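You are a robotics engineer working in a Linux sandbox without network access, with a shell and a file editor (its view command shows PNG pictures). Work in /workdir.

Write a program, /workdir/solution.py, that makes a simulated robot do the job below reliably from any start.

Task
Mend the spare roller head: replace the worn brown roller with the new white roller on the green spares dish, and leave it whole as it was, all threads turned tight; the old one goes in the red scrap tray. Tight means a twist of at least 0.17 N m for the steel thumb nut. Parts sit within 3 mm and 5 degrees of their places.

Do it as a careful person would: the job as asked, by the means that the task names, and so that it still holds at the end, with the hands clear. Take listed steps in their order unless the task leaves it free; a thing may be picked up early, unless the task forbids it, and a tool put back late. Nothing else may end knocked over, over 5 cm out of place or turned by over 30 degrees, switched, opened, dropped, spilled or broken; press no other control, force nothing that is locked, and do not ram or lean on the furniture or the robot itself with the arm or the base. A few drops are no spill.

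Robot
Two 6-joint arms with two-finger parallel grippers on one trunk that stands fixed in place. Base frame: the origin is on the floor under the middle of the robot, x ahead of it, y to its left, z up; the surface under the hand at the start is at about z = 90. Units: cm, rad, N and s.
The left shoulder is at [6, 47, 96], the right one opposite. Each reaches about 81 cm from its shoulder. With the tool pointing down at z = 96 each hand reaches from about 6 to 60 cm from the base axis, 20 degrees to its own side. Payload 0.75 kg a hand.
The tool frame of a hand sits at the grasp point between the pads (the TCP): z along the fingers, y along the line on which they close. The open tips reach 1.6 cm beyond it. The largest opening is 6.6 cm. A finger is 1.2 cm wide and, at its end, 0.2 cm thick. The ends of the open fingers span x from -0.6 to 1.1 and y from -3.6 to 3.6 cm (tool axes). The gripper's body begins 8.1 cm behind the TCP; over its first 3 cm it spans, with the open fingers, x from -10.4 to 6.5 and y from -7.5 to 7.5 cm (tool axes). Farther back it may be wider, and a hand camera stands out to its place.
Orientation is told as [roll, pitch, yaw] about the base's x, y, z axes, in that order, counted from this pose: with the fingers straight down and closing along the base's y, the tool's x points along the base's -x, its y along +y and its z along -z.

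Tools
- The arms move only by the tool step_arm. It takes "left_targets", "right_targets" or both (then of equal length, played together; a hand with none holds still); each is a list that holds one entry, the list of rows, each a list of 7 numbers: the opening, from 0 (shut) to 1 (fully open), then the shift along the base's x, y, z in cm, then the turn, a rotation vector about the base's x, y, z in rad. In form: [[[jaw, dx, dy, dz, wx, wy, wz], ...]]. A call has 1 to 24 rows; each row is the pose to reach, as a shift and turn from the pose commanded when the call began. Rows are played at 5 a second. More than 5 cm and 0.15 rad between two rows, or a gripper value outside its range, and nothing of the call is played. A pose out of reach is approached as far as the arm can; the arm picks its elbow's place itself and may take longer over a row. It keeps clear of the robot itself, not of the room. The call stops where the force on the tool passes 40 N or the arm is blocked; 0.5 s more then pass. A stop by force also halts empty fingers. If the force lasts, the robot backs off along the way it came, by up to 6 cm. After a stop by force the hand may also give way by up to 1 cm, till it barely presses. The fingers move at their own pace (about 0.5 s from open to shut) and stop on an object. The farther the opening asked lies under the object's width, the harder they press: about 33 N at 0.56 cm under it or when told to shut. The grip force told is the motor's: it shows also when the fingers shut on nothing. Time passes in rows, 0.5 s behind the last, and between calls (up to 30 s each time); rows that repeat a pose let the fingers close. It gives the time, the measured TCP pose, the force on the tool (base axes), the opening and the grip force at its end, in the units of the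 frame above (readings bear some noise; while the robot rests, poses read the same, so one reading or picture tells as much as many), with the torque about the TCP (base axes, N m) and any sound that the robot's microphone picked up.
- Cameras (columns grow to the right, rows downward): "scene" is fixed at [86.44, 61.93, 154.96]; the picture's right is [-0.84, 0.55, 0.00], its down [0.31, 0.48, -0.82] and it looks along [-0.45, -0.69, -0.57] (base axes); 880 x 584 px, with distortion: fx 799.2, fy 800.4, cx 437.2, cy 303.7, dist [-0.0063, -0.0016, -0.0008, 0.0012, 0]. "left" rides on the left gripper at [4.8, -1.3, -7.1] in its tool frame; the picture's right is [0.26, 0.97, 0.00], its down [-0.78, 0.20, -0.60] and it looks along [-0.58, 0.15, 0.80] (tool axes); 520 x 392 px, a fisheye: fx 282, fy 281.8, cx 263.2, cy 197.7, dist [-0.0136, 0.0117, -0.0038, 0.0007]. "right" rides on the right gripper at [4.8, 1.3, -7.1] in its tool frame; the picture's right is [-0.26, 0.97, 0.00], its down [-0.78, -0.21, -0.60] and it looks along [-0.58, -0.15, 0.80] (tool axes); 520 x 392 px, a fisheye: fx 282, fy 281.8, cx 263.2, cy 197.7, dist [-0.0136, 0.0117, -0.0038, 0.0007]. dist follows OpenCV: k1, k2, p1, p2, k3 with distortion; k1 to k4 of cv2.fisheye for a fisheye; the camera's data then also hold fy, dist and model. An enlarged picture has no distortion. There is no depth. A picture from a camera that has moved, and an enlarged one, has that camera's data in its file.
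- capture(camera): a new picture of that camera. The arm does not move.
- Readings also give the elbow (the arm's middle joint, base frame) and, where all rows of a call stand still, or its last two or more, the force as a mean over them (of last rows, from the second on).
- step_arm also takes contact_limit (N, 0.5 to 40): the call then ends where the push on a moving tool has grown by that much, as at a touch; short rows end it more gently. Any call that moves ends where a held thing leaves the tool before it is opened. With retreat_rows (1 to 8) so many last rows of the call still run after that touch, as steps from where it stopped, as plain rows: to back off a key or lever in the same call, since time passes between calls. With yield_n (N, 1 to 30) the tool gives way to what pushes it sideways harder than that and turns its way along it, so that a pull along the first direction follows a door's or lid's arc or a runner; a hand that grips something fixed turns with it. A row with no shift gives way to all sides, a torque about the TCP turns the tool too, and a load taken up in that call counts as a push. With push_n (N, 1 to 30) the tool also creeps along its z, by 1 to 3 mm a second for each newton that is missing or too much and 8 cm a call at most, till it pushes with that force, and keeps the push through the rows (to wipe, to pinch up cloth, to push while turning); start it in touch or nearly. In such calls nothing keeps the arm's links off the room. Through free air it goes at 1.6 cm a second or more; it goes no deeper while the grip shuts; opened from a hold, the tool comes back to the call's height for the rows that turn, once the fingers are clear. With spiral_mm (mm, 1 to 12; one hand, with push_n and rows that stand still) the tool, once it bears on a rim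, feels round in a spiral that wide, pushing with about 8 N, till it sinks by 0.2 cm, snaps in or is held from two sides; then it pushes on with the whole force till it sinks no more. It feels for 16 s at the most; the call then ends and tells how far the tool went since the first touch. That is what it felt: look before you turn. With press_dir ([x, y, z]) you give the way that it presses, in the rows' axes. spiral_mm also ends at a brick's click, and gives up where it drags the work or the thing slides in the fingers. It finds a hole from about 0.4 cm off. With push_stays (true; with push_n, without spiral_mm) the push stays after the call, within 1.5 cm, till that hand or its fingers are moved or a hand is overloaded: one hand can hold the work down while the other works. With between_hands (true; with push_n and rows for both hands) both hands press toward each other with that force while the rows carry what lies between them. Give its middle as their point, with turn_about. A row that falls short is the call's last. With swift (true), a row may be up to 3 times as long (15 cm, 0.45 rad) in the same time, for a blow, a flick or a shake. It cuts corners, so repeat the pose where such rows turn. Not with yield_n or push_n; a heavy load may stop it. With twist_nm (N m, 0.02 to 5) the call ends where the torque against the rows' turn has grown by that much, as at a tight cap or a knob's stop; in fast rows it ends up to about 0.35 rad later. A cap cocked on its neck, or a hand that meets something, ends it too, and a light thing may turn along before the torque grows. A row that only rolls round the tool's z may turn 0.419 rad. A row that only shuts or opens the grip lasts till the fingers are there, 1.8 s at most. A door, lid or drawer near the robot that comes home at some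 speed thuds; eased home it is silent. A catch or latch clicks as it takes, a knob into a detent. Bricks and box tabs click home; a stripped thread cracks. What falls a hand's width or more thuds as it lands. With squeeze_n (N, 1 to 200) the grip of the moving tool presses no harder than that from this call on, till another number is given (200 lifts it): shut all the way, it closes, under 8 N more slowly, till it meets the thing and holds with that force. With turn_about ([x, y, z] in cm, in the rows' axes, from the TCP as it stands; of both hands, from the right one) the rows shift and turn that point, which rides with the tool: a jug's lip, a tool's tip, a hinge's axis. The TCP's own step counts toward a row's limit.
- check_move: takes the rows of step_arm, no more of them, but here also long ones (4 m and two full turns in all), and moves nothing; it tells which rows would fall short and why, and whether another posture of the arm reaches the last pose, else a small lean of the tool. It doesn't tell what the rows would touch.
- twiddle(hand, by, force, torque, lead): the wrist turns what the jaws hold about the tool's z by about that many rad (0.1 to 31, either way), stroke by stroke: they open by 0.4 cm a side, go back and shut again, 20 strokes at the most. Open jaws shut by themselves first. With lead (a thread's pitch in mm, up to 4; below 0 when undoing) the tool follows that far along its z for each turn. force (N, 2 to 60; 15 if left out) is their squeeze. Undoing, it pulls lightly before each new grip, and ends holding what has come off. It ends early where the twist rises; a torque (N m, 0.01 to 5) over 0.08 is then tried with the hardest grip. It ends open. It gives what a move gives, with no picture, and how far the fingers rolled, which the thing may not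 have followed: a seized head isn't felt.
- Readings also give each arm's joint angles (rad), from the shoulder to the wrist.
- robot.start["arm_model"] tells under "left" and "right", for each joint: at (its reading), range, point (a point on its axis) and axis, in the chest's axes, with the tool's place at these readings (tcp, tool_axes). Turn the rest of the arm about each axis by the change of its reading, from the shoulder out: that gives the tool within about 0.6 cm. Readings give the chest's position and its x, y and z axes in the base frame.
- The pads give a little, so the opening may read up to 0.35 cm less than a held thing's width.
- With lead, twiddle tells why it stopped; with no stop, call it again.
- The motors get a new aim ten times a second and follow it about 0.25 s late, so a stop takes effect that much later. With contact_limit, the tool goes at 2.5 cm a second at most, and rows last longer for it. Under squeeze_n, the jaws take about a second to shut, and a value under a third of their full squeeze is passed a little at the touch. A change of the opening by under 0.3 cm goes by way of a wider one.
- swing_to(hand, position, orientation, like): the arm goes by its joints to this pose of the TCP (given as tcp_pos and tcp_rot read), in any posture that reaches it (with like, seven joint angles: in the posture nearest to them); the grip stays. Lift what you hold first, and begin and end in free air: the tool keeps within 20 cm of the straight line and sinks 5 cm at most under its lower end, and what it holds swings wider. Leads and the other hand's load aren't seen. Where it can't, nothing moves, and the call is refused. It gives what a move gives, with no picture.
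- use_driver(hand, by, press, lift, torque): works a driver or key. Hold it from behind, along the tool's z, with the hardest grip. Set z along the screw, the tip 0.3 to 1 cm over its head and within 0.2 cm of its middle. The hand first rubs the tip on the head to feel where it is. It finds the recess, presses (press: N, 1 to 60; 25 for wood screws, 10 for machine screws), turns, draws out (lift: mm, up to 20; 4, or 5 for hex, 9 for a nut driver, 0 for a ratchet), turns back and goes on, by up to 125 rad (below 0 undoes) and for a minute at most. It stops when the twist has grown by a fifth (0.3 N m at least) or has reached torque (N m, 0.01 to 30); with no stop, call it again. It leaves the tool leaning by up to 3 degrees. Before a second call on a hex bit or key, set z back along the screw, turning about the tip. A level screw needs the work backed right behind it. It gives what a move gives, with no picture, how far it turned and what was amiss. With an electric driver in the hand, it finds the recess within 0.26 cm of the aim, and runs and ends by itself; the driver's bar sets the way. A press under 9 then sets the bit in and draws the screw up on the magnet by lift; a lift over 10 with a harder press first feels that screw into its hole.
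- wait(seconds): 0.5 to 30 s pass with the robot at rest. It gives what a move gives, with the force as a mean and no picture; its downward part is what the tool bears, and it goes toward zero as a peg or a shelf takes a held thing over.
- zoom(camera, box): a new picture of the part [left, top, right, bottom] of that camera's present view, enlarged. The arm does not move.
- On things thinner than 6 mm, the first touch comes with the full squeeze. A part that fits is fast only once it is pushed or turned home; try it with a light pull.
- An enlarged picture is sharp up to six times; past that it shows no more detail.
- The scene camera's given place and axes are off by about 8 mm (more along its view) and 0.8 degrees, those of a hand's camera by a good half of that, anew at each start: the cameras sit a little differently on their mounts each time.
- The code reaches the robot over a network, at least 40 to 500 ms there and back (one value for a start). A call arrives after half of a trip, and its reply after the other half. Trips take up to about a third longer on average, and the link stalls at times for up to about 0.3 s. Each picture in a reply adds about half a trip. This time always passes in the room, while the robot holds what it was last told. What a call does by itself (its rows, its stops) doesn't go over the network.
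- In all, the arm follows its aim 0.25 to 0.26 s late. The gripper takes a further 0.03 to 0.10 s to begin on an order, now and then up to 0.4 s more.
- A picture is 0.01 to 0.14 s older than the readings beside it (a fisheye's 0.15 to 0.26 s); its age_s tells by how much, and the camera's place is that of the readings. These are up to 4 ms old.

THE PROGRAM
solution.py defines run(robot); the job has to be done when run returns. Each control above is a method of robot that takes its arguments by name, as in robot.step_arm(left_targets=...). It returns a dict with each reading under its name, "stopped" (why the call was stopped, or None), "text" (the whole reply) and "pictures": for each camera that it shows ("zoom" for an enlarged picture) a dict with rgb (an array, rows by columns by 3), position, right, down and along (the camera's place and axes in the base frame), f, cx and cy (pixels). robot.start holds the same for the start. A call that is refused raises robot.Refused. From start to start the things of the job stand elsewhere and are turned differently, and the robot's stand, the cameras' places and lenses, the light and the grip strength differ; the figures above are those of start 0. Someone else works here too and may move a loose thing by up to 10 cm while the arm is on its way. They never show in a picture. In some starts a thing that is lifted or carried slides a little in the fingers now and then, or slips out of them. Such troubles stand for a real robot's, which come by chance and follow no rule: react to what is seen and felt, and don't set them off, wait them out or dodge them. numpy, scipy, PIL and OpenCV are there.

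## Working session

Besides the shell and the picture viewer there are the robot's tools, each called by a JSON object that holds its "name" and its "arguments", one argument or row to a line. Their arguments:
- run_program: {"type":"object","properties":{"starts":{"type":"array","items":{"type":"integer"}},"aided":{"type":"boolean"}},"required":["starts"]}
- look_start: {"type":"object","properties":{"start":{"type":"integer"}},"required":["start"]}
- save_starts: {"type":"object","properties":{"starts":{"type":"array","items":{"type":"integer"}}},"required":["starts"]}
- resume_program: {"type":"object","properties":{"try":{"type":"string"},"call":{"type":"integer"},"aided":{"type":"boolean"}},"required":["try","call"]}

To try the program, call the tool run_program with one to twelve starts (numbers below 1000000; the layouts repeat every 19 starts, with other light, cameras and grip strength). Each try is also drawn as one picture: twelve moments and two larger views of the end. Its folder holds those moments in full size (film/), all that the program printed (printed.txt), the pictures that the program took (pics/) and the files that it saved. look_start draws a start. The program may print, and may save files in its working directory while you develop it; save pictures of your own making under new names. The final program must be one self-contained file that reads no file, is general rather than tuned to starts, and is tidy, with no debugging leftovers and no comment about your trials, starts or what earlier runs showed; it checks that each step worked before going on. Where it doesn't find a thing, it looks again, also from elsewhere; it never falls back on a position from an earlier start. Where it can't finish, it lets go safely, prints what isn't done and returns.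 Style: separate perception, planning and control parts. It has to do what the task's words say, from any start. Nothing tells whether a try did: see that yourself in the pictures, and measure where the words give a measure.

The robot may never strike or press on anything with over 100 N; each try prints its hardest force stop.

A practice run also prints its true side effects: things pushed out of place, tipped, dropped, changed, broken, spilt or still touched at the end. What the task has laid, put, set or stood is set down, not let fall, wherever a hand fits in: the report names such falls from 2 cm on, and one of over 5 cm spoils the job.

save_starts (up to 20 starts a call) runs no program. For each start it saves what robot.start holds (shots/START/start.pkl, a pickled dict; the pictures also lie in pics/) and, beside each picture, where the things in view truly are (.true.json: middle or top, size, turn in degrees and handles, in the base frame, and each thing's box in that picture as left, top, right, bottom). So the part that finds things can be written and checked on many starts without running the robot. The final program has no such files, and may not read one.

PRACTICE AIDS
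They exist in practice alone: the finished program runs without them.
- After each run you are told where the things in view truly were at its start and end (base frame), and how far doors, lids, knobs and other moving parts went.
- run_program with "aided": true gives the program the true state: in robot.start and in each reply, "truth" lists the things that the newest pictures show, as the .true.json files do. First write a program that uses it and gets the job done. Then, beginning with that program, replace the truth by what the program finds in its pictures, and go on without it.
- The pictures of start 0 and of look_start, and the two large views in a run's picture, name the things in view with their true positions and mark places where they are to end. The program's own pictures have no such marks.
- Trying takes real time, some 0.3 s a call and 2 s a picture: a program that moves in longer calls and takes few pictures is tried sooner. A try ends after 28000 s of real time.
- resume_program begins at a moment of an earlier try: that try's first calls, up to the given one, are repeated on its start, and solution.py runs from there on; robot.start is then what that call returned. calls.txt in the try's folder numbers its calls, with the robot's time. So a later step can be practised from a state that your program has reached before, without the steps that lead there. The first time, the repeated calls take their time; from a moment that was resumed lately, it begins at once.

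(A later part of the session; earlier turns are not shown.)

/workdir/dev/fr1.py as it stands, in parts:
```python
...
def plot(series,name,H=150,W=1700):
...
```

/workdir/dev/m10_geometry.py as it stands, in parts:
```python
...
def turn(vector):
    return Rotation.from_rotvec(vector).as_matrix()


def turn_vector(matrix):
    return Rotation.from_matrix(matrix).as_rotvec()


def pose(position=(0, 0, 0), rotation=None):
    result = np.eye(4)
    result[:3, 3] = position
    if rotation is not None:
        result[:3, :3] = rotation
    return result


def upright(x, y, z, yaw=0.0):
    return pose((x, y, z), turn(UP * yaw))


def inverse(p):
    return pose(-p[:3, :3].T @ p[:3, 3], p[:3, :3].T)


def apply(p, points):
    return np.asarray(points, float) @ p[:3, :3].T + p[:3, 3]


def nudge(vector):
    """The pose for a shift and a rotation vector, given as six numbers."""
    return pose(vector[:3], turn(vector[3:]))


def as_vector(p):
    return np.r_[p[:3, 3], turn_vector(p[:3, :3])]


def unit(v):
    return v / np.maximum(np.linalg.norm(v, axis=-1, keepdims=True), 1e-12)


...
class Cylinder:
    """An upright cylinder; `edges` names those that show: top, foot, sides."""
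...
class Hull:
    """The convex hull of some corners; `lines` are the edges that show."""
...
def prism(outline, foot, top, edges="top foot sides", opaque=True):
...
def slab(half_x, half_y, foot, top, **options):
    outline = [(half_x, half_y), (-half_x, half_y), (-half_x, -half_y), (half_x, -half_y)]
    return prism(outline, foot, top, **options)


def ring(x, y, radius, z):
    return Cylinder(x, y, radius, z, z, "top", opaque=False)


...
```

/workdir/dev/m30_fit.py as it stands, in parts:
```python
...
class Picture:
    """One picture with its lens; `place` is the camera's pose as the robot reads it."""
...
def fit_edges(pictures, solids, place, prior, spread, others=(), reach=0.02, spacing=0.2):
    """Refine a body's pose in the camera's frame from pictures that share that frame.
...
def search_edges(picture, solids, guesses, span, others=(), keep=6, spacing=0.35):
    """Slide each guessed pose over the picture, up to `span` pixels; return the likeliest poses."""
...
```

View /workdir/v/a.png

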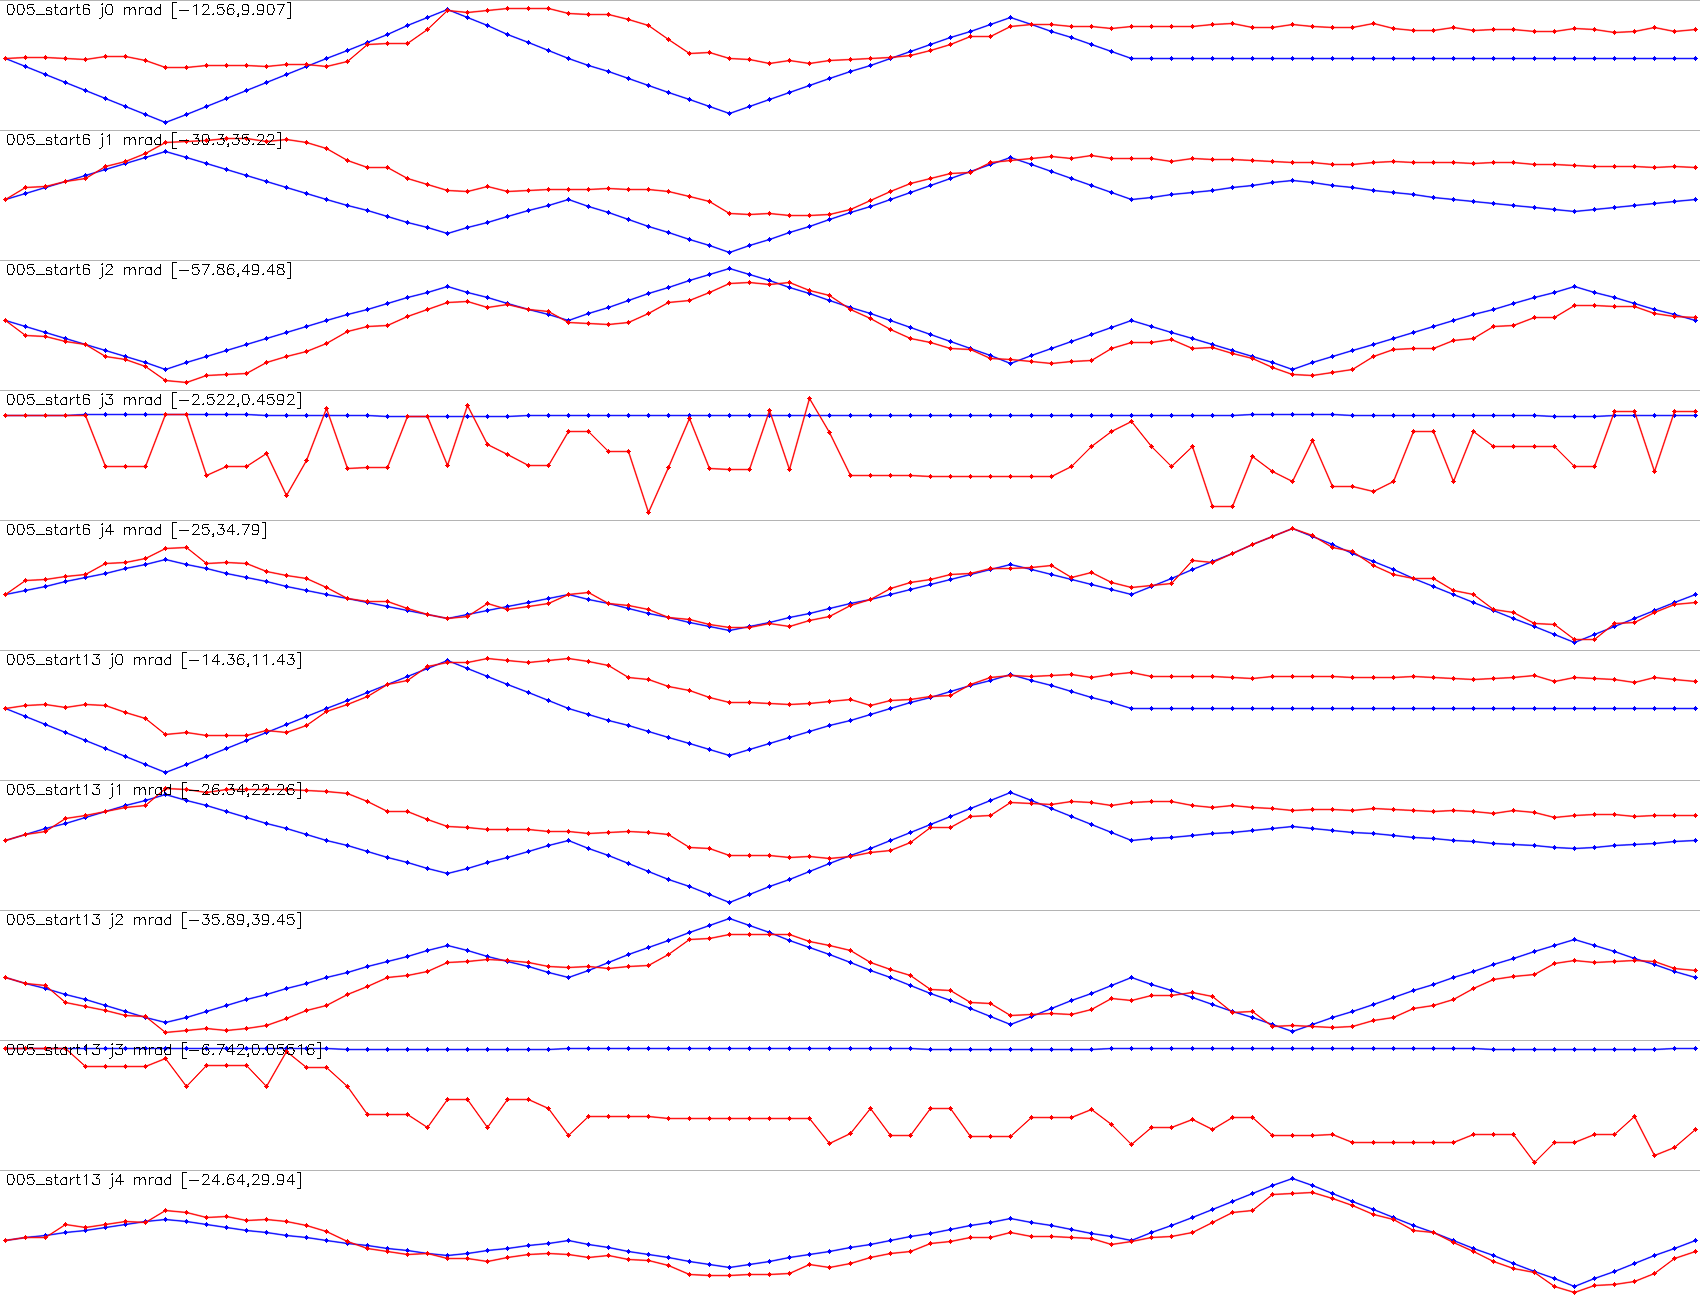

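```bash
cd /workdir/dev; cat > m20_parts.py <<'E'


# ======================================================================================
# The things of the job. Each has its origin in the middle of its underside, z up.
# The head's x points at its raceway, its y along the line of the two studs.
# ======================================================================================

BENCH_Z = 90.0
STUD_Y, STUD_TOP = 5.2, 8.4
PIN_CIRCLE, PIN_TOP = 2.1, 6.3
PINS = [PIN_CIRCLE * np.array([np.cos(a), np.sin(a)]) for a in np.radians([180, 60, -60])]
ROLLER_SEAT, PLATE_SEAT, COVER_SEAT, NUT_SEAT = 3.6, 5.8, 6.5, 7.4
FINGER_TIP_Z, FULL_OPENING = 1.6, 6.6


def head_shape():
    solids = [slab(4.444, 6.702, 0.39, 2.906), Cylinder(0, 0, 2.893, 3.1, 3.56)]
    for y in (-STUD_Y, STUD_Y):
        solids += [Cylinder(0, y, 0.695, 2.95, COVER_SEAT), Cylinder(0, y, 0.28, COVER_SEAT, STUD_TOP, "top sides")]
    angles = np.linspace(-1.13, 1.13, 9)
    for a, b in zip(angles, angles[1:]):
        corners = ((3.318, a), (4.191, a), (4.191, b), (3.318, b))
        solids.append(prism([(r * np.cos(t), r * np.sin(t)) for r, t in corners], 2.95, 5.145, "top foot"))
    return solids + [Cylinder(x, y, 0.22, ROLLER_SEAT, PIN_TOP, "top sides") for x, y in PINS]


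def roller_shape(x=0.0, y=0.0, z=0.0):
    return [Cylinder(x, y, 0.8, z, z + 2.2), ring(x, y, 0.3, z + 2.2)]


def plate_shape(x=0.0, y=0.0, z=0.0):
    holes = [ring(x + dx, y + dy, 0.352, z + 0.556) for dx, dy in PINS]
    return [Cylinder(x, y, 2.905, z, z + 0.556), Cylinder(x, y, 0.794, z + 0.556, z + 1.915), *holes]


def cover_shape(z=0.0):
    return [slab(2.7, 6.6, z, z + 0.9, opaque=False)]


def nut_shape(x=0.0, y=0.0, z=0.0):
    return [Cylinder(x, y, 0.74, z, z + 0.52, "foot sides"), Cylinder(x, y, 1.227, z + 0.52, z + 1.6),
            ring(x, y, 0.32, z + 1.6)]


def finger_shape(opening):
    """Both fingers in the tool's frame, with the edges that stand out in the hand camera."""
    solids = []
    for side in (-1, 1):
        def at(x, y, z):
            return x, side * (opening / 2 + y), z
        far, near, outer = at(-0.104, -0.01, 1.6), at(0.884, -0.01, 1.6), at(0.884, 0.152, 1.6)
        far_end, outer_end = at(-1.897, 0.491, -3.4), at(1.464, 1.53, -1.4)
        corners = [far, near, outer, at(-0.104, 0.152, 1.6), at(-2.614, 0.691, -5.4), at(2.237, 0.691, -5.4),
                   at(2.237, 3.367, -5.4), at(-2.614, 3.367, -5.4)]
        solids.append(Hull(corners, [(far, far_end), (far, near), (near, outer), (outer, outer_end)]))
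        profile = ((2.2, -3.0), (3.3, -4.3), (3.4, -5.2), (2.6, -6.3), (2.6, -8.0), (-2.6, -8.0), (-2.6, -5.4))
        solids.append(Hull([at(x, y, z) for x, z in profile for y in (0.7, 2.9)]))
    return solids
E
cat > m40_arm.py <<'E'


# ======================================================================================
# Control: one arm, with its calibration and a servo that allows for joint friction
# ======================================================================================

SHOULDER, ELBOW = 1, 2


def pose_error(target, actual):
    """Shift and turn, in the base's axes, that lead from one pose to another."""
    return np.r_[target[:3, 3] - actual[:3, 3], turn_vector(target[:3, :3] @ actual[:3, :3].T)]


def shifted(p, error):
    return pose(p[:3, 3] + error[:3], turn(error[3:]) @ p[:3, :3])


def raised(p, height):
    return pose(UP * height) @ p


class Kinematics:
    def __init__(self, model, chest):
        self.moving = [i for i, (low, high) in enumerate(model["range"]) if high > low]
        self.home = np.array(model["at"])[self.moving]
        self.limits = np.array(model["range"])[self.moving]
        self.points = apply(chest, np.array(model["point"])[self.moving])
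        self.axes = unit(np.array(model["axis"])[self.moving] @ chest[:3, :3].T)
        self.tool = chest @ pose(model["tcp"], Rotation.from_matrix(np.transpose(model["tool_axes"])).as_matrix())
        self.shoulder = self.points[SHOULDER]
        self.hand_length = np.linalg.norm(self.tool[:3, 3] - self.points[4])
        self.span = (np.linalg.norm(self.points[ELBOW] - self.shoulder)
                     + np.linalg.norm(self.points[4] - self.points[ELBOW]))

    def forward(self, joints):
        """The tool's pose and its Jacobian."""
        chain, points, axes = np.eye(4), [], []
        for point, axis, rotation in zip(self.points, self.axes, turn(self.axes * (joints - self.home)[:, None])):
            points.append(apply(chain, point))
            axes.append(chain[:3, :3] @ axis)
            chain = chain @ pose(point - rotation @ point, rotation)
        tool = chain @ self.tool
        return tool, np.c_[np.cross(axes, tool[:3, 3] - np.array(points)), axes].T

    def solve(self, target, joints, rounds=30):
        """Joint angles near the given ones that bring the tool to a pose, or as close as they can."""
        scale = np.array([1, 1, 1, 20, 20, 20.0])
        for _ in range(rounds):
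            tool, jacobian = self.forward(joints)
            error, jacobian = pose_error(target, tool) * scale, jacobian * scale[:, None]
            if np.abs(error).max() < 1e-3:
                break
            step = np.linalg.solve(jacobian.T @ jacobian + 0.1 * np.eye(6), jacobian.T @ error)
            joints = (joints + step / max(1, np.abs(step).max() / 0.3)).clip(*self.limits.T)
        return joints


class Calibration:
    """Where the tool truly is for a reading: joint offsets, a shift of the base and of the tool."""

    SPREAD = np.r_[0.01, 0.01, 0.01, 0.04, 0.04, 0.04, 1.0, 1.0, 0.4, 0.005, 0.005, 0.02,
                   0.05, 0.05, 0.08, 0.003, 0.003, 0.003]
    NOISE = np.diag(np.r_[[0.03] * 3, [0.002] * 3] ** 2)

    def __init__(self, kinematics):
        self.kinematics = kinematics
        self.state, self.covariance = np.zeros(18), np.diag(self.SPREAD ** 2)

    def correct(self, joints, reading, state=None):
        state = self.state if state is None else state
        bent = self.kinematics.forward(joints + state[:6])[0] @ inverse(self.kinematics.forward(joints)[0])
        return nudge(state[6:12]) @ bent @ reading @ nudge(state[12:])

    def slope(self, joints, reading):
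        back = inverse(self.correct(joints, reading))
        return np.array([as_vector(back @ self.correct(joints, reading, self.state + 1e-5 * axis)) * 1e5
                         for axis in np.eye(18)]).T

    def doubt(self, joints, reading):
        """The covariance of the corrected pose, in the tool's frame."""
        slope = self.slope(joints, reading)
        return slope @ self.covariance @ slope.T + self.NOISE

    def learn(self, joints, reading, seen, covariance):
        self.covariance = self.covariance + np.diag((0.03 * self.SPREAD) ** 2)
        slope = self.slope(joints, reading)
        gain = self.covariance @ slope.T @ np.linalg.inv(slope @ self.covariance @ slope.T + covariance + self.NOISE)
        self.state = self.state + gain @ as_vector(inverse(self.correct(joints, reading)) @ seen)
        self.covariance = (np.eye(18) - gain @ slope) @ self.covariance


class Link:
    """The robot, and its latest readings."""

    def __init__(self, robot):
        self.robot, self.readings = robot, robot.start

    def call(self, name, **arguments):
        reply = getattr(self.robot, name)(**arguments)
        if "left_tcp_pos" in reply:
            self.readings = reply
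        return reply


class Arm:
    """A joint moves only once its command leads it by `play`; `lead` is how far it leads now."""

    def __init__(self, link, side):
        start = link.robot.start
        self.link, self.side = link, side
        chest = pose(start["chest position"], np.transpose(start["chest axes"]))
        self.kinematics = Kinematics(start["arm_model"][side], chest)
        self.calibration = Calibration(self.kinematics)
        self.play, self.lead = np.array([0.005, 0.015, 0.011, 0.004, 0.004, 0.003]), np.zeros(6)
        self.jaw = 1.0
        self.mount = None

    def value(self, name):
        return np.array(self.link.readings[f"{self.side}_{name}"], float)

    @property
    def joints(self):
        return self.value("joint angles")[self.kinematics.moving]

    @property
    def reading(self):
        return pose(self.value("tcp_pos"), Rotation.from_euler("xyz", self.value("tcp_rot")).as_matrix() @ TOOL_DOWN)

    @property
    def opening(self):
        return float(self.value("gripper_width"))

    @property
    def tool(self):
        return self.calibration.correct(self.joints, self.reading)

    @property
    def camera(self):
        return self.tool @ inverse(self.mount)

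    def joints_for(self, target):
        """The joint angles, as they would read, at which the tool truly has a pose."""
        joints, bias = self.joints, inverse(self.kinematics.forward(self.joints)[0]) @ self.reading
        for _ in range(3):
            model = self.kinematics.forward(joints)[0]
            joints = self.kinematics.solve(target @ inverse(self.calibration.correct(joints, model @ bias)) @ model,
                                           joints)
        return joints

    def send(self, rows, **options):
        rows = [[float(self.jaw), *map(float, row)] for row in rows]
        return self.link.call("step_arm", **{f"{self.side}_targets": [rows]}, **options)

    def note_motion(self, commanded, moved):
        self.lead = np.where(np.abs(moved) > 0.006, np.sign(moved) * self.play,
                             (self.lead + commanded - moved).clip(-self.play, self.play))

    def travel(self, target, pace=3.0, **options):
        """Go straight to a pose, to within the joints' play, at `pace` cm a row."""
        before, goal = self.joints, self.joints_for(target)
        error = pose_error(self.kinematics.forward(goal)[0], self.kinematics.forward(before)[0])
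        count = int(max(np.linalg.norm(error[:3]) / pace, np.linalg.norm(error[3:]) / 0.13)) + 1
        parts = (count + 22) // 23
        count = -(-count // parts)
        for _ in range(parts):
            reply = self.send([error / parts * k / count for k in [*range(1, count + 1), count]], **options)
            if reply["stopped"]:
                break
        self.note_motion(goal - before, self.joints - before)
        return reply

    def steer(self, change, rows=2, hold=2, **options):
        """Turn the joints by small angles, taking up each one's play first."""
        before = self.joints
        take_up = np.sign(change) * self.play - self.lead
        start = self.kinematics.forward(before + self.lead)[0]
        shares = [*np.linspace(0, 1, rows + 1), *[1] * hold]
        reply = self.send([pose_error(self.kinematics.forward(before + self.lead + take_up + share * change)[0], start)
                           for share in shares], **options)
        moved = self.joints - before
        self.lead = np.where(moved * change > 0, np.sign(change) * self.play,
                             (self.lead + take_up + change - moved).clip(-1.5 * self.play, 1.5 * self.play))
        return reply

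    def measure_play(self):
        """Rock all joints a little and see how much of the command is lost at each reversal."""
        swing, lost = np.array([0.02, 0.03, -0.04, 0.02, 0.02, 0.02]), []
        for sign in (0.5, -1, 1, -1, 0.5):
            before = self.joints
            self.steer(sign * swing)
            lost.append((sign * swing - (self.joints - before)) * np.sign(sign * swing))
        self.play = (self.play + np.mean(lost[1:], axis=0) / 2).clip(0.001, 0.04)
        self.lead = np.sign(swing) * self.play
E
cat > build.sh <<'E'
#!/bin/bash
# build.sh [extra.py]: concatenates the modules (and an experiment) into solution.py
cd /workdir/dev; cat m[0-9]*.py $1 > ../solution.py; python3 -m py_compile ../solution.py && echo built
E
chmod +x build.sh
cat > x_common.py <<'E'

import pickle,time
LOG=open('log.txt','w'); np.set_printoptions(precision=3,suppress=True,linewidth=200)
def say(*a): print(*a,file=LOG,flush=True)
def truth(r,name): return [t for t in r['truth'] if t['name']==name and 'centre' in t]
def cap(link,c): return Picture(link.call('capture',camera=c)['pictures'][c])
def zoom(link,c,box): return Picture(link.call('zoom',camera=c,box=[int(b) for b in box])['pictures']['zoom'])
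def down(p,yaw=0,lean=0): return pose(p,turn(UP*yaw)@turn([0,-lean,0])@TOOL_DOWN)
def calib_mount(arm):
    pic=zoom(arm.link,arm.side,[113,40,413,340]); T=inverse(pic.place)@arm.reading; S=finger_shape(FULL_OPENING)
    c=search_edges(pic,S,[T@pose((0,0,z)) for z in(-.8,0,.8)],40,keep=3,spacing=.15)
    f=max([fit_edges([pic],S,x,T,[.5,.5,.7,.007,.007,.007],reach=.03,spacing=.08) for x in c],key=lambda f:f.support)
    arm.mount=f.place; say('mount',f.support,as_vector(inverse(T)@f.place))
def adjoint(p):
    R,t=p[:3,:3],p[:3,3]; A=np.zeros((6,6)); A[:3,:3]=A[3:,3:]=R; A[:3,3:]=np.cross(t,R.T).T; return A
def track(arm,W,S,wide=False,others=(),box=None):
    pics=[cap(arm.link,arm.side)]
    if box: pics.append(zoom(arm.link,arm.side,box))
    pr=inverse(arm.camera)@W; O=[(finger_shape(arm.opening),arm.mount,.1),*others]
    c=[pr]
    if wide:
        tcp=(inverse(W)@arm.tool)[:3,3]
        c=search_edges(pics[0],S,[pr@pose(tcp)@nudge(np.r_[0,0,0,a,b,c])@pose(-tcp) for a in(-.06,0,.06) for b in(-.06,0,.06) for c in(-.06,0,.06)],24,O,keep=4)
    f=max([fit_edges(pics,S,x,pr,[2,2,2,.1,.1,.1],O,reach=.04 if wide else .02) for x in c],key=lambda f:f.support)
    seen=W@inverse(f.place)@arm.mount; A=adjoint(inverse(seen)@W)
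    e=pose_error(seen,arm.tool); arm.calibration.learn(arm.joints,arm.reading,seen,A@f.covariance@A.T)
    say('track sup %.2f'%f.support,'innov',e[:3],np.degrees(e[3:]),'after',pose_error(seen,arm.tool)[:3],'sd',np.sqrt(np.diag(A@f.covariance@A.T)))
    return pics,f
def whole():
    S=head_shape()+plate_shape(z=PLATE_SEAT)+cover_shape(COVER_SEAT)
    for x,y in PINS: S+=roller_shape(x,y,ROLLER_SEAT)
    for y in(-STUD_Y,STUD_Y): S+=nut_shape(0,y,NUT_SEAT)
    return S
def lean_for(arm,p,slack=.5):
    k=arm.kinematics; d=np.asarray(p)-k.shoulder; h=np.hypot(d[0],d[1])
    for l in np.arange(0,1,.005):
        if np.hypot(h-k.hand_length*np.sin(l),d[2]+k.hand_length*np.cos(l))<k.span-slack: break
    return np.arctan2(d[1],d[0]),l
E
cat > x1.py <<'E'
def run(robot):
    link=Link(robot); L=Arm(link,'left'); R=Arm(link,'right')
    H=truth(robot.start,'spare roller head')[0]['centre']; W=upright(H[0],H[1],90)
    R.travel(down([28,-35,115]))
    L.travel(down(apply(W,[-3,18,10])))
    calib_mount(L); S=whole()
    L.travel(down(apply(W,[-4,2,15]),-.5)); track(L,W,S,True)
    L.measure_play(); say('play',L.play); L.measure_play(); say('play',L.play)
    rng=np.random.default_rng(0)
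    for y in (5.2,-5.2):
        p=apply(W,[0,y,12]); yaw,lean=lean_for(L,p); say('lean',yaw,lean)
        L.travel(down(p,yaw,lean)); track(L,W,S,box=[133,10,393,270])
        for trial in range(4):
            T=down(p+rng.uniform(-.3,.3,3)-(0,0,.3),yaw,lean)
            e=pose_error(T,L.tool); say(' start',e[:3],np.degrees(e[3:]),L.joints)
            dq=L.joints_for(T)-L.joints; q=L.joints; L.steer(dq,rows=3)
            e=pose_error(T,L.tool); say('  full',e[:3],np.degrees(e[3:]),'dq',dq*1e3,'got',(L.joints-q)*1e3)
            for it in range(5):
                J=L.kinematics.forward(L.joints)[1]; use=[1,3,4]
                dq=np.zeros(6); dq[use]=np.linalg.solve(J[:3,use],e[:3]); dq[np.abs(dq)<.0007]=0
                q=L.joints; L.steer(dq,rows=1); e=pose_error(T,L.tool); say('   fine',e[:3],'dq',dq*1e3,'got',(L.joints-q)*1e3)
            link.call('wait',seconds=1); say('   wait',pose_error(T,L.tool)[:3])
        track(L,W,S,box=[133,10,393,270])
E
./build.sh "x_common.py x1.py"
```

```text
built
```

{"name": "run_program", "arguments": {
  "starts": [4],
  "aided": true
}}

```text
start 4: the program ran to its end; ended at 113 s after 81 calls; force stops 0; side effects: none; picture: runs/006_start4/film.png
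truly, at the start (base frame, cm): white roller middle [49.3, 10.4, 91.1], turned 84.0 degrees; black rotor plate middle [38.0, 5.0, 96.8], turned -90.0 degrees; clear head cover middle [38.0, 5.0, 97.0], turned -90.0 degrees; steel thumb nut middle [38.0, 10.2, 98.2], turned -90.0 degrees; steel thumb nut middle [38.0, -0.2, 98.2], turned -90.0 degrees; worn brown roller middle [35.9, 5.0, 94.7], turned -90.0 degrees; red scrap tray top [37.4, -17.9, 90.4], turned -90.0 degrees; green spares dish middle [37.0, -7.7, 90.4], turned -101.0 degrees; spare roller head middle [38.0, 5.0, 94.2], turned -90.0 degrees; red scrap tray middle [37.4, -17.9, 91.2], turned -90.0 degrees; pump plug middle [50.7, -42.7, 107.0], turned -90.0 degrees; laptop memory module middle [63.6, -0.7, 90.5], turned 72.0 degrees; memory module middle [65.1, 1.0, 90.2], turned -99.0 degrees
truly, at the end (base frame, cm): white roller middle [49.3, 10.4, 91.1], turned 84.0 degrees; white roller middle [39.1, 3.2, 94.7], turned -90.0 degrees; black rotor plate middle [38.0, 5.0, 96.8], turned -90.0 degrees; clear head cover middle [38.0, 5.0, 97.0], turned -90.0 degrees; steel thumb nut middle [38.0, 10.2, 98.2], turned -90.0 degrees; steel thumb nut middle [38.0, -0.2, 98.2], turned -90.0 degrees; worn brown roller middle [35.9, 5.0, 94.7], turned -90.0 degrees; red scrap tray top [37.4, -17.9, 90.4], turned -90.0 degrees; spare roller head middle [38.0, 5.0, 94.2], turned -90.0 degrees; green spares dish middle [37.0, -7.7, 90.4], turned -101.0 degrees; red scrap tray middle [37.4, -17.9, 91.2], turned -90.0 degrees; pump plug middle [50.7, -42.7, 107.0], turned -90.0 degrees; laptop memory module middle [63.6, -0.7, 90.5], turned 72.0 degrees; memory module middle [65.1, 1.0, 90.2], turned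 -99.0 degrees; memory module middle [68.3, 3.6, 90.1], turned -99.0 degrees; thin PTFE tubing middle [73.2, 12.3, 97.2]
```

```bash
cd /workdir; cat $(ls -d runs/*/ | tail -1)log.txt
```

```text
mount 0.9835944995815193 [-0.018 -0.043  0.591  0.007  0.005  0.003]
track sup 0.57 innov [-0.275  0.167  0.525] [-2.838  3.1    1.579] after [ 0.001  0.007 -0.048] sd [0.03  0.042 0.028 0.003 0.003 0.003]
play [0.004 0.015 0.013 0.003 0.006 0.004]
play [0.004 0.013 0.009 0.002 0.003 0.003]
lean -0.8551618441004656 0.0
track sup 0.57 innov [-0.013 -0.005 -0.238] [-0.173 -0.306 -0.218] after [-0.003 -0.003 -0.068] sd [0.008 0.009 0.011 0.001 0.001 0.001]
 start [ 0.387  0.359 -0.967] [ 0.806 -0.356  0.328] [ 0.887  0.492  1.    -0.058  1.658 -0.009]
  full [0.064 0.013 0.516] [ 0.044 -0.029  0.299] dq [ -5.267   1.682  29.406 -13.809 -24.293  -0.485] got [ -4.  -2.  49. -14. -42.  -5.]
   fine [ 0.108 -0.093 -0.595] dq [  0.    -10.444   0.     -2.903  -3.991   0.   ] got [  0. -17.  -5.  -1.   4.   0.]
   fine [-0.062 -0.009 -0.15 ] dq [ 0.    12.178  0.    -1.232 -3.568  0.   ] got [ 0.  9.  0. -6. -6.  0.]
   fine [ 0.09  -0.036 -0.014] dq [0.    2.953 0.    2.686 2.429 0.   ] got [ 0.  3. -2.  6. 11.  0.]
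   fine [-0.083  0.11  -0.204] dq [ 0.     0.     0.    -2.327 -4.14   0.   ] got [  0.   4. -12.  -2.   0.   0.]
   fine [-0.123  0.131  0.029] dq [0.    4.156 0.    0.    7.996 0.   ] got [ 0.  8. -5.  0.  5.  0.]
   wait [-0.124  0.14   0.018]
 start [-0.496  0.466  0.541] [0.079 0.378 0.341] [ 0.883  0.497  1.025 -0.075  1.63  -0.014]
  full [-0.078  0.149 -0.323] [0.148 0.43  0.167] dq [  0.054 -23.647  20.677   4.195   8.319   6.247] got [  4. -22.   5.   0.  14.   5.]
   fine [0.071 0.013 0.13 ] dq [ 0.     6.697  0.    -1.741 10.269  0.   ] got [ 0. 10.  0.  0. 12.  7.]
   fine [-0.08   0.139 -0.19 ] dq [ 0.    -2.615  0.    -3.174 -2.48   0.   ] got [  0.   0. -11.  -2.   0.   0.]
   fine [-0.092  0.078 -0.136] dq [ 0.     4.001  0.    -1.351  9.103  0.   ] got [ 0.  2. -1. -3.  6.  0.]
   fine [-0.06   0.049 -0.116] dq [0.    2.821 0.    1.061 6.767 0.   ] got [0. 0. 0. 1. 1. 0.]
   fine [ 0.102 -0.036  0.124] dq [0.    2.395 0.    0.751 4.527 0.   ] got [ 0.  7. -4.  4. 11.  0.]
   wait [ 0.093 -0.036  0.134]
 start [ 0.447 -0.086 -0.087] [-1.327 -0.799 -0.163] [ 0.887  0.494  1.014 -0.075  1.674 -0.002]
  full [-0.162  0.025 -0.388] [ 0.534  0.602 -0.221] dq [ -7.521  -8.349  16.276   4.025 -34.72   -9.998] got [ -9. -16.  17.   2. -42.  -7.]
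   fine [ 0.007 -0.076  0.177] dq [0.    7.741 0.    5.418 8.408 0.   ] got [-2. 11.  0.  5. 14.  0.]
   fine [-0.042  0.108 -0.005] dq [ 0.    -3.723  0.     2.17  -4.125  0.   ] got [ 2.  0. -5.  3. -5.  0.]
   fine [ 0.001 -0.003 -0.107] dq [ 0.     0.     0.    -1.866  5.541  0.   ] got [-2.  0. -1. -3.  8.  0.]
   fine [-0.074  0.033  0.155] dq [0.    2.199 0.    0.    0.    0.   ] got [ 0.  5. -2.  0. -3.  0.]
   fine [-0.033  0.044 -0.213] dq [ 0.    -3.198  0.     1.795  2.794  0.   ] got [ 2. -7.  0.  2.  0.  0.]
   wait [-0.031  0.047 -0.253]
 start [ 0.166  0.098 -0.578] [ 0.257 -0.146 -0.227] [ 0.878  0.485  1.023 -0.066  1.646 -0.009]
  full [ 0.075 -0.008  0.191] [ 0.145 -0.169 -0.257] dq [ -1.999   1.401  16.976  -4.848 -16.593  -6.179] got [ -4.   0.  26.   0. -25.  -3.]
   fine [-0.058  0.027 -0.137] dq [ 0.    -3.842  0.    -2.624 -3.707  0.   ] got [ 0. -5. -2. -6. -3. -4.]
   fine [-0.004 -0.03  -0.045] dq [0.    2.754 0.    1.353 3.607 0.   ] got [ 0.  5. -7.  2. 10. -3.]
   fine [-0.13   0.135 -0.038] dq [ 0.     0.877  0.     1.126 -0.799  0.   ] got [ 0.  2.  0.  0. -8. -4.]
   fine [ 0.004 -0.022 -0.065] dq [0.    0.779 0.    0.    9.534 0.   ] got [ 0.  0. -3.  0. 12. -3.]
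   fine [ 0.01  -0.037 -0.114] dq [0.    1.313 0.    0.    0.    0.   ] got [ 0.  2. -2.  0.  3. -2.]
   wait [ 0.013 -0.013 -0.116]
track sup 0.53 innov [ 0.014  0.022 -0.034] [ 0.024  0.146 -0.069] after [ 0.007  0.005 -0.014] sd [0.008 0.008 0.012 0.001 0.001 0.001]
lean -0.9750896569754535 0.14
track sup 0.23 innov [ 0.262 -0.083 -0.39 ] [-1.334  0.136 -0.093] after [ 0.027  0.007 -0.074] sd [0.017 0.011 0.019 0.002 0.003 0.001]
 start [-0.153 -0.019 -0.14 ] [0.697 0.403 0.306] [ 1.     0.906  0.262 -0.075  1.838 -0.019]
  full [ 0.016 -0.235  0.54 ] [-0.56 -0.41  0.25] dq [ 3.044 -4.523 14.782 -2.132  2.077  7.635] got [  0.  21. -23.  -2.  28.   0.]
   fine [-0.193  0.18  -0.067] dq [  0.     -9.09    0.      6.259 -12.61    0.   ] got [  0. -14.  11.   4. -30.   0.]
   fine [ 0.159 -0.144  0.579] dq [ 0.     0.     0.     3.139 13.138  0.   ] got [ 0.  2. 17.  7. 16.  0.]
   fine [ 0.145 -0.211 -0.481] dq [  0.     -9.557   0.     -2.667 -12.967   0.   ] got [  0.  -2. -35.  -2.  16.   2.]
   fine [-0.251  0.328  0.894] dq [  0.      8.861   0.      0.    -10.112   0.   ] got [ -2.  22.   4.   0. -28.  -2.]
   fine [ 0.048 -0.155 -0.165] dq [  0.    -16.231   0.      1.426  16.797   0.   ] got [  2. -19.   1.  -2.  24.   0.]
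   wait [ 0.048 -0.176 -0.184]
 start [-0.361  0.322 -0.297] [ 0.363 -0.125  0.432] [ 1.     0.915  0.239 -0.07   1.864 -0.019]
  full [-0.102 -0.101  0.105] [-0.208 -0.22   0.002] dq [   4.432 -105.764  217.045   -7.158 -107.335    9.534] got [   0. -100.  208.   -7. -103.    7.]
   fine [-0.047  0.053 -0.158] dq [ 0.    -1.948  0.     7.228 -1.878  0.   ] got [ 0.  0. -9.  7.  2.  0.]
   fine [ 0.005 -0.097  0.153] dq [0.    2.579 0.    0.    4.273 0.   ] got [ 0.  9. -5.  0. 12.  0.]
   fine [-0.106  0.167 -0.409] dq [ 0.    -2.556  0.     2.559 -4.88   0.   ] got [  0.   3. -25.   2.   0.   0.]
   fine [-0.026  0.014  0.15 ] dq [ 0.     6.626  0.     0.    12.027  0.   ] got [ 0.  2. 14.  0.  3.  0.]
   fine [ 0.047 -0.013  0.175] dq [ 0.    -2.673  0.     0.739  0.     0.   ] got [ 0. -7. 14.  2. -8.  2.]
   wait [ 0.062 -0.079  0.109]
 start [ 0.137 -0.343 -0.199] [-0.233 -0.912  0.05 ] [ 1.     0.824  0.433 -0.066  1.777 -0.01 ]
  full [-0.229 -0.015  0.424] [-0.38  -0.179  0.042] dq [  5.392   6.43   -4.32  -11.825 -14.471   2.798] got [  2.  26. -32. -13.  -2.  -2.]
   fine [ 0.214 -0.095  0.216] dq [ 0.    -7.82   0.    10.263  3.88   0.   ] got [  2. -17.  27.  14.  -2.   2.]
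   fine [ 0.    -0.017  0.197] dq [  0.     -3.251   0.     -6.496 -10.814   0.   ] got [  0. -20.  36.  -7. -35.   0.]
   fine [-0.014 -0.045  0.23 ] dq [ 0.    -3.391  0.     0.    -1.625  0.   ] got [ 0. -1.  7. -1. -3.  0.]
   fine [ 0.079 -0.199  0.562] dq [ 0.    -3.965  0.     1.833 -2.514  0.   ] got [ 0. -9. 25.  0. -5.  1.]
   fine [ 0.079 -0.134 -0.015] dq [  0.     -9.429   0.      2.198 -12.822   0.   ] got [  0.   3. -25.   0.  10.  -1.]
   wait [ 0.067 -0.126 -0.055]
 start [-0.039  0.023  0.316] [ 0.353 -0.154  0.043] [ 1.004  0.806  0.471 -0.072  1.74  -0.01 ]
  full [0.008 0.118 0.346] [ 0.245 -0.217 -0.038] dq [  2.462  16.536 -42.974  -6.155  30.052   1.466] got [  1.   9. -15.  -1.   9.   3.]
   fine [-0.024 -0.042 -0.018] dq [ 0.    -6.122  0.    -3.601  3.106  0.   ] got [  0.   0. -16. -11.  14.   4.]
   fine [-0.177  0.222 -0.405] dq [ 0.     0.     0.     2.207 -0.991  0.   ] got [  0.   2. -12.   2.  -9.   0.]
   fine [0.015 0.018 0.305] dq [ 0.     6.244  0.     1.323 16.229  0.   ] got [  0.  16. -11.   2.  24.   0.]
   fine [-0.094  0.209 -0.638] dq [ 0.    -5.279  0.    -1.129 -1.127  0.   ] got [  2.   7. -43.   0.  13.   0.]
   fine [-0.034  0.033  0.069] dq [ 0.    10.509  0.    -1.935 14.802  0.   ] got [-2. 12. -2.  0. 12.  0.]
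   wait [-0.021  0.035  0.096]
track sup 0.58 innov [-0.161  0.125  0.35 ] [0.207 0.084 0.305] after [-0.041  0.023  0.142] sd [0.01  0.008 0.01  0.001 0.001 0.001]
```

```bash
cd /workdir/dev; cat > x2.py <<'E'
def run(robot):
    link=Link(robot); L=Arm(link,'left'); R=Arm(link,'right')
    H=truth(robot.start,'spare roller head')[0]['centre']; W=upright(H[0],H[1],90)
    R.travel(down([28,-35,115]))
    L.travel(down(apply(W,[0,7,13]),-.8)); L.send([[0]*6]*5)
    K=L.kinematics; qc=K.solve(L.reading,L.joints); D=[]
    def rec(tag): D.append((tag,qc.copy(),dict(link.readings)))
    def go(dq,n=1,hold=2,tag=''):
        nonlocal qc
        s=K.forward(qc)[0]
        L.send([pose_error(K.forward(qc+dq*min(k/n,1))[0],s) for k in range(1,n+hold+1)]); qc=qc+dq; rec(tag)
    for k in range(8): go(np.zeros(6),tag='zero')
    for k in range(6): link.call('wait',seconds=.5); rec('wait')
    for j,st in ((4,.002),(3,.002),(1,.004),(2,.004),(0,.002)):
        for sg in [1]*8+[-1]*16+[1]*8: go(np.eye(6)[j]*st*sg,tag='j%d'%j)
    for j in (1,2,4):
        for sg in (1,-1,-1,1):
            go(np.eye(6)[j]*.04*sg,n=1,hold=0,tag='big')
            for k in range(2): link.call('wait',seconds=.5); rec('wait')
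    pickle.dump((robot.start,D),open('id.pkl','wb'))
E
./build.sh "x_common.py x2.py"
cat > fr2.py <<'E'
from dbg import *
from fr1 import plot
run=sorted(glob.glob('/workdir/runs/*/id.pkl'))[-1]
st,D=pickle.load(open(run,'rb')); K=Kinematics(st['arm_model']['left'],pose((0,0,96)))
def rd(r): return pose(r['left_tcp_pos'],Rotation.from_euler('xyz',r['left_tcp_rot']).as_matrix()@TOOL_DOWN)
QC=np.array([d[1] for d in D]); Q=np.array([K.solve(rd(d[2]),d[1]) for d in D]); QR=np.array([np.array(d[2]['left_joint angles'])[K.moving] for d in D])
TAU=np.array([K.forward(d[1])[1].T@np.r_[np.array(d[2]['left_contact_force'])/100,d[2]['left_torque']] for d in D])
ser=[]
for j in range(5):
    ser.append((f'j{j}',[(QC[:,j]-QC[0,j])*1e3,(Q[:,j]-Q[0,j])*1e3,(QR[:,j]-QR[0,j])*1e3]))
    e=QC[:,j]-Q[:,j]; k=np.polyfit(e,TAU[:,j],1); print(j,k,np.std(TAU[:,j]-np.polyval(k,e)))
plot(ser,'/workdir/v/a.png',H=240,W=1900)
E
```

```text
built
```

{"name": "run_program", "arguments": {
  "starts": [4],
  "aided": true
}}

```text
start 4: the program ran to its end; ended at 250 s after 213 calls; force stops 0; side effects: none; picture: runs/007_start4/film.png
truly, at the start (base frame, cm): white roller middle [49.3, 10.4, 91.1], turned 84.0 degrees; black rotor plate middle [38.0, 5.0, 96.8], turned -90.0 degrees; clear head cover middle [38.0, 5.0, 97.0], turned -90.0 degrees; steel thumb nut middle [38.0, 10.2, 98.2], turned -90.0 degrees; steel thumb nut middle [38.0, -0.2, 98.2], turned -90.0 degrees; worn brown roller middle [35.9, 5.0, 94.7], turned -90.0 degrees; red scrap tray top [37.4, -17.9, 90.4], turned -90.0 degrees; green spares dish middle [37.0, -7.7, 90.4], turned -101.0 degrees; spare roller head middle [38.0, 5.0, 94.2], turned -90.0 degrees; red scrap tray middle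 [37.4, -17.9, 91.2], turned -90.0 degrees; pump plug middle [50.7, -42.7, 107.0], turned -90.0 degrees; laptop memory module middle [63.6, -0.7, 90.5], turned 72.0 degrees; memory module middle [65.1, 1.0, 90.2], turned -99.0 degrees
truly, at the end (base frame, cm): white roller middle [49.3, 10.4, 91.1], turned 84.0 degrees; white roller middle [39.1, 3.2, 94.7], turned -90.0 degrees; black rotor plate middle [38.0, 5.0, 96.8], turned -90.0 degrees; clear head cover middle [38.0, 5.0, 97.0], turned -90.0 degrees; steel thumb nut middle [38.0, 10.2, 98.2], turned -90.0 degrees; steel thumb nut middle [38.0, -0.2, 98.2], turned -90.0 degrees; worn brown roller middle [35.9, 5.0, 94.7], turned -90.0 degrees; red scrap tray top [37.4, -17.9, 90.4], turned -90.0 degrees; spare roller head middle [38.0, 5.0, 94.2], turned -90.0 degrees; green spares dish middle [37.0, -7.7, 90.4], turned -101.0 degrees; pump plug middle [50.7, -42.7, 107.0], turned -90.0 degrees; laptop memory module middle [63.6, -0.7, 90.5], turned 72.0 degrees; red scrap tray middle [37.4, -17.9, 91.2], turned -90.0 degrees; memory module middle [65.1, 1.0, 90.2], turned -99.0 degrees; memory module middle [68.3, 3.6, 90.1], turned -99.0 degrees; flow cell middle [71.8, 17.2, 94.3], turned -112.0 degrees
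```

```bash
cd /workdir/dev; python3 fr2.py
```

```text
0 [-29.12   -0.047] 0.255322607148324
1 [-24.879  -0.081] 0.44165058200984414
2 [-44.147  -0.533] 0.7808286139510353
3 [ 5.275 -0.018] 0.1155001451675592
4 [-64.274   0.408] 0.50121749198865
```

View /workdir/v/a.png

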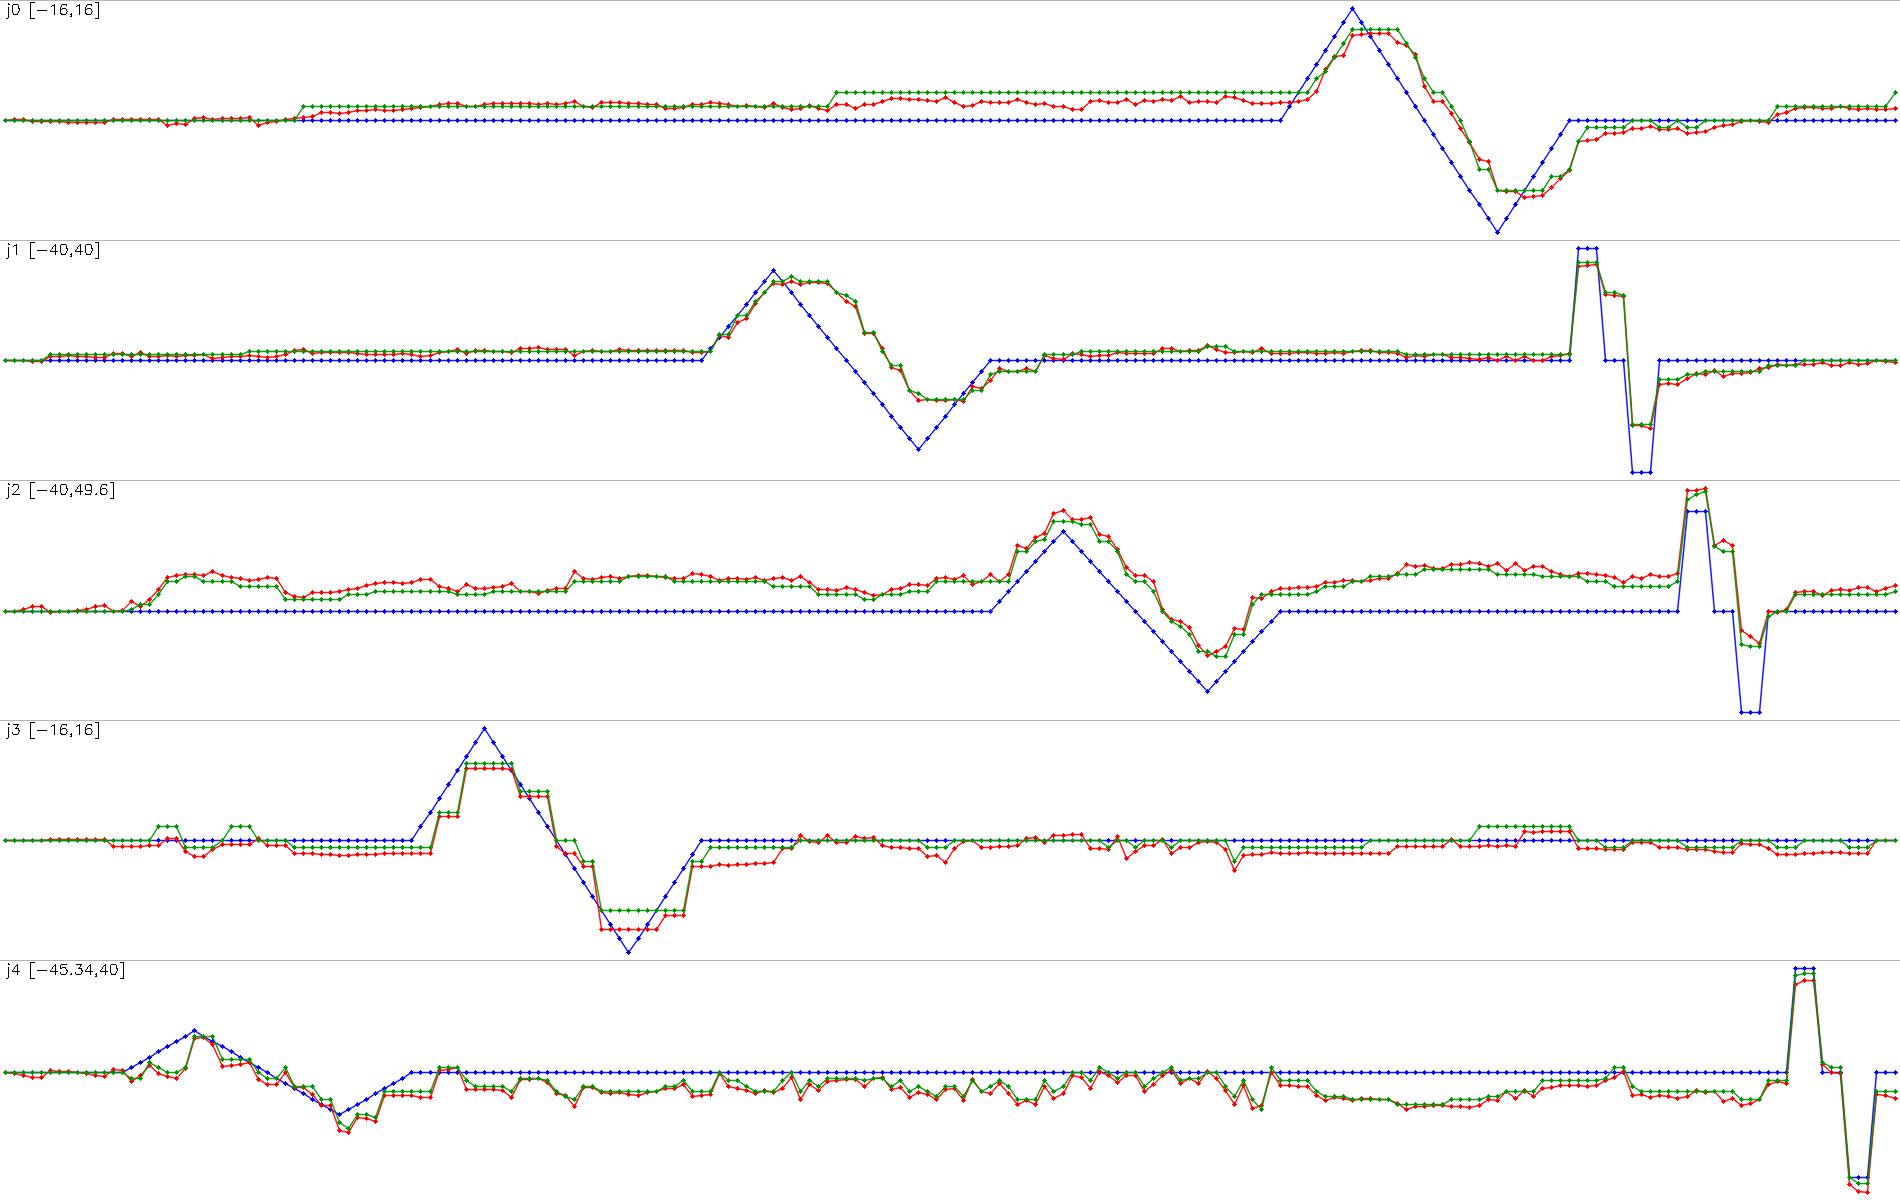

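```bash
cd /workdir/dev; cat > x2.py <<'E'
def run(robot):
    link=Link(robot); L=Arm(link,'left'); R=Arm(link,'right')
    H=truth(robot.start,'spare roller head')[0]['centre']; W=upright(H[0],H[1],90)
    R.travel(down([28,-35,115]))
    L.travel(down(apply(W,[0,7,13]),-.8)); L.send([[0]*6]*5)
    K=L.kinematics; qc=K.solve(L.reading,L.joints); D=[]
    def rec(tag): D.append((tag,qc.copy(),dict(link.readings)))
    def go(dq,a,tag=''):
        nonlocal qc
        s=K.forward(qc)[0]
        L.send([pose_error(K.forward(qc+dq+np.eye(6)[5]*a*k)[0],s) for k in (1,-1,1,-1,0,0)]); qc=qc+dq; rec(tag)
    for a in (.005,.015,.04):
        for k in range(3): go(np.zeros(6),a,tag='zero')
        for j,st in ((4,.002),(3,.002),(1,.005)):
            for sg in [1]*6+[-1]*12+[1]*6: go(np.eye(6)[j]*st*sg,a,tag='j%d'%j)
    pickle.dump((robot.start,D),open('id.pkl','wb'))
E
./build.sh "x_common.py x2.py"
```

```text
built
```

{"name": "run_program", "arguments": {
  "starts": [4],
  "aided": true
}}

```text
start 4: the program ran to its end; ended at 412 s after 228 calls; force stops 0; side effects: none; picture: runs/008_start4/film.png
truly, at the start (base frame, cm): white roller middle [49.3, 10.4, 91.1], turned 84.0 degrees; black rotor plate middle [38.0, 5.0, 96.8], turned -90.0 degrees; clear head cover middle [38.0, 5.0, 97.0], turned -90.0 degrees; steel thumb nut middle [38.0, 10.2, 98.2], turned -90.0 degrees; steel thumb nut middle [38.0, -0.2, 98.2], turned -90.0 degrees; worn brown roller middle [35.9, 5.0, 94.7], turned -90.0 degrees; red scrap tray top [37.4, -17.9, 90.4], turned -90.0 degrees; green spares dish middle [37.0, -7.7, 90.4], turned -101.0 degrees; spare roller head middle [38.0, 5.0, 94.2], turned -90.0 degrees; red scrap tray middle [37.4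, -17.9, 91.2], turned -90.0 degrees; pump plug middle [50.7, -42.7, 107.0], turned -90.0 degrees; laptop memory module middle [63.6, -0.7, 90.5], turned 72.0 degrees; memory module middle [65.1, 1.0, 90.2], turned -99.0 degrees
truly, at the end (base frame, cm): white roller middle [49.3, 10.4, 91.1], turned 84.0 degrees; white roller middle [39.1, 3.2, 94.7], turned -90.0 degrees; black rotor plate middle [38.0, 5.0, 96.8], turned -90.0 degrees; clear head cover middle [38.0, 5.0, 97.0], turned -90.0 degrees; steel thumb nut middle [38.0, 10.2, 98.2], turned -90.0 degrees; steel thumb nut middle [38.0, -0.2, 98.2], turned -90.0 degrees; worn brown roller middle [35.9, 5.0, 94.7], turned -90.0 degrees; red scrap tray top [37.4, -17.9, 90.4], turned -90.0 degrees; spare roller head middle [38.0, 5.0, 94.2], turned -90.0 degrees; green spares dish middle [37.0, -7.7, 90.4], turned -101.0 degrees; pump plug middle [50.7, -42.7, 107.0], turned -90.0 degrees; red scrap tray middle [37.4, -17.9, 91.2], turned -90.0 degrees; laptop memory module middle [63.6, -0.7, 90.5], turned 72.0 degrees; memory module middle [65.1, 1.0, 90.2], turned -99.0 degrees; memory module middle [68.3, 3.6, 90.1], turned -99.0 degrees; flow cell middle [71.8, 17.2, 94.3], turned -112.0 degrees
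```

```bash
cd /workdir/dev; python3 fr2.py
```

```text
0 [-16.329   0.042] 0.274401476886967
1 [-32.067  -0.133] 0.3861818836168748
2 [-14.144  -0.087] 0.7564660216481757
3 [-4.728 -0.051] 0.12710237366669996
4 [-75.001   0.469] 0.4427262634610666
```

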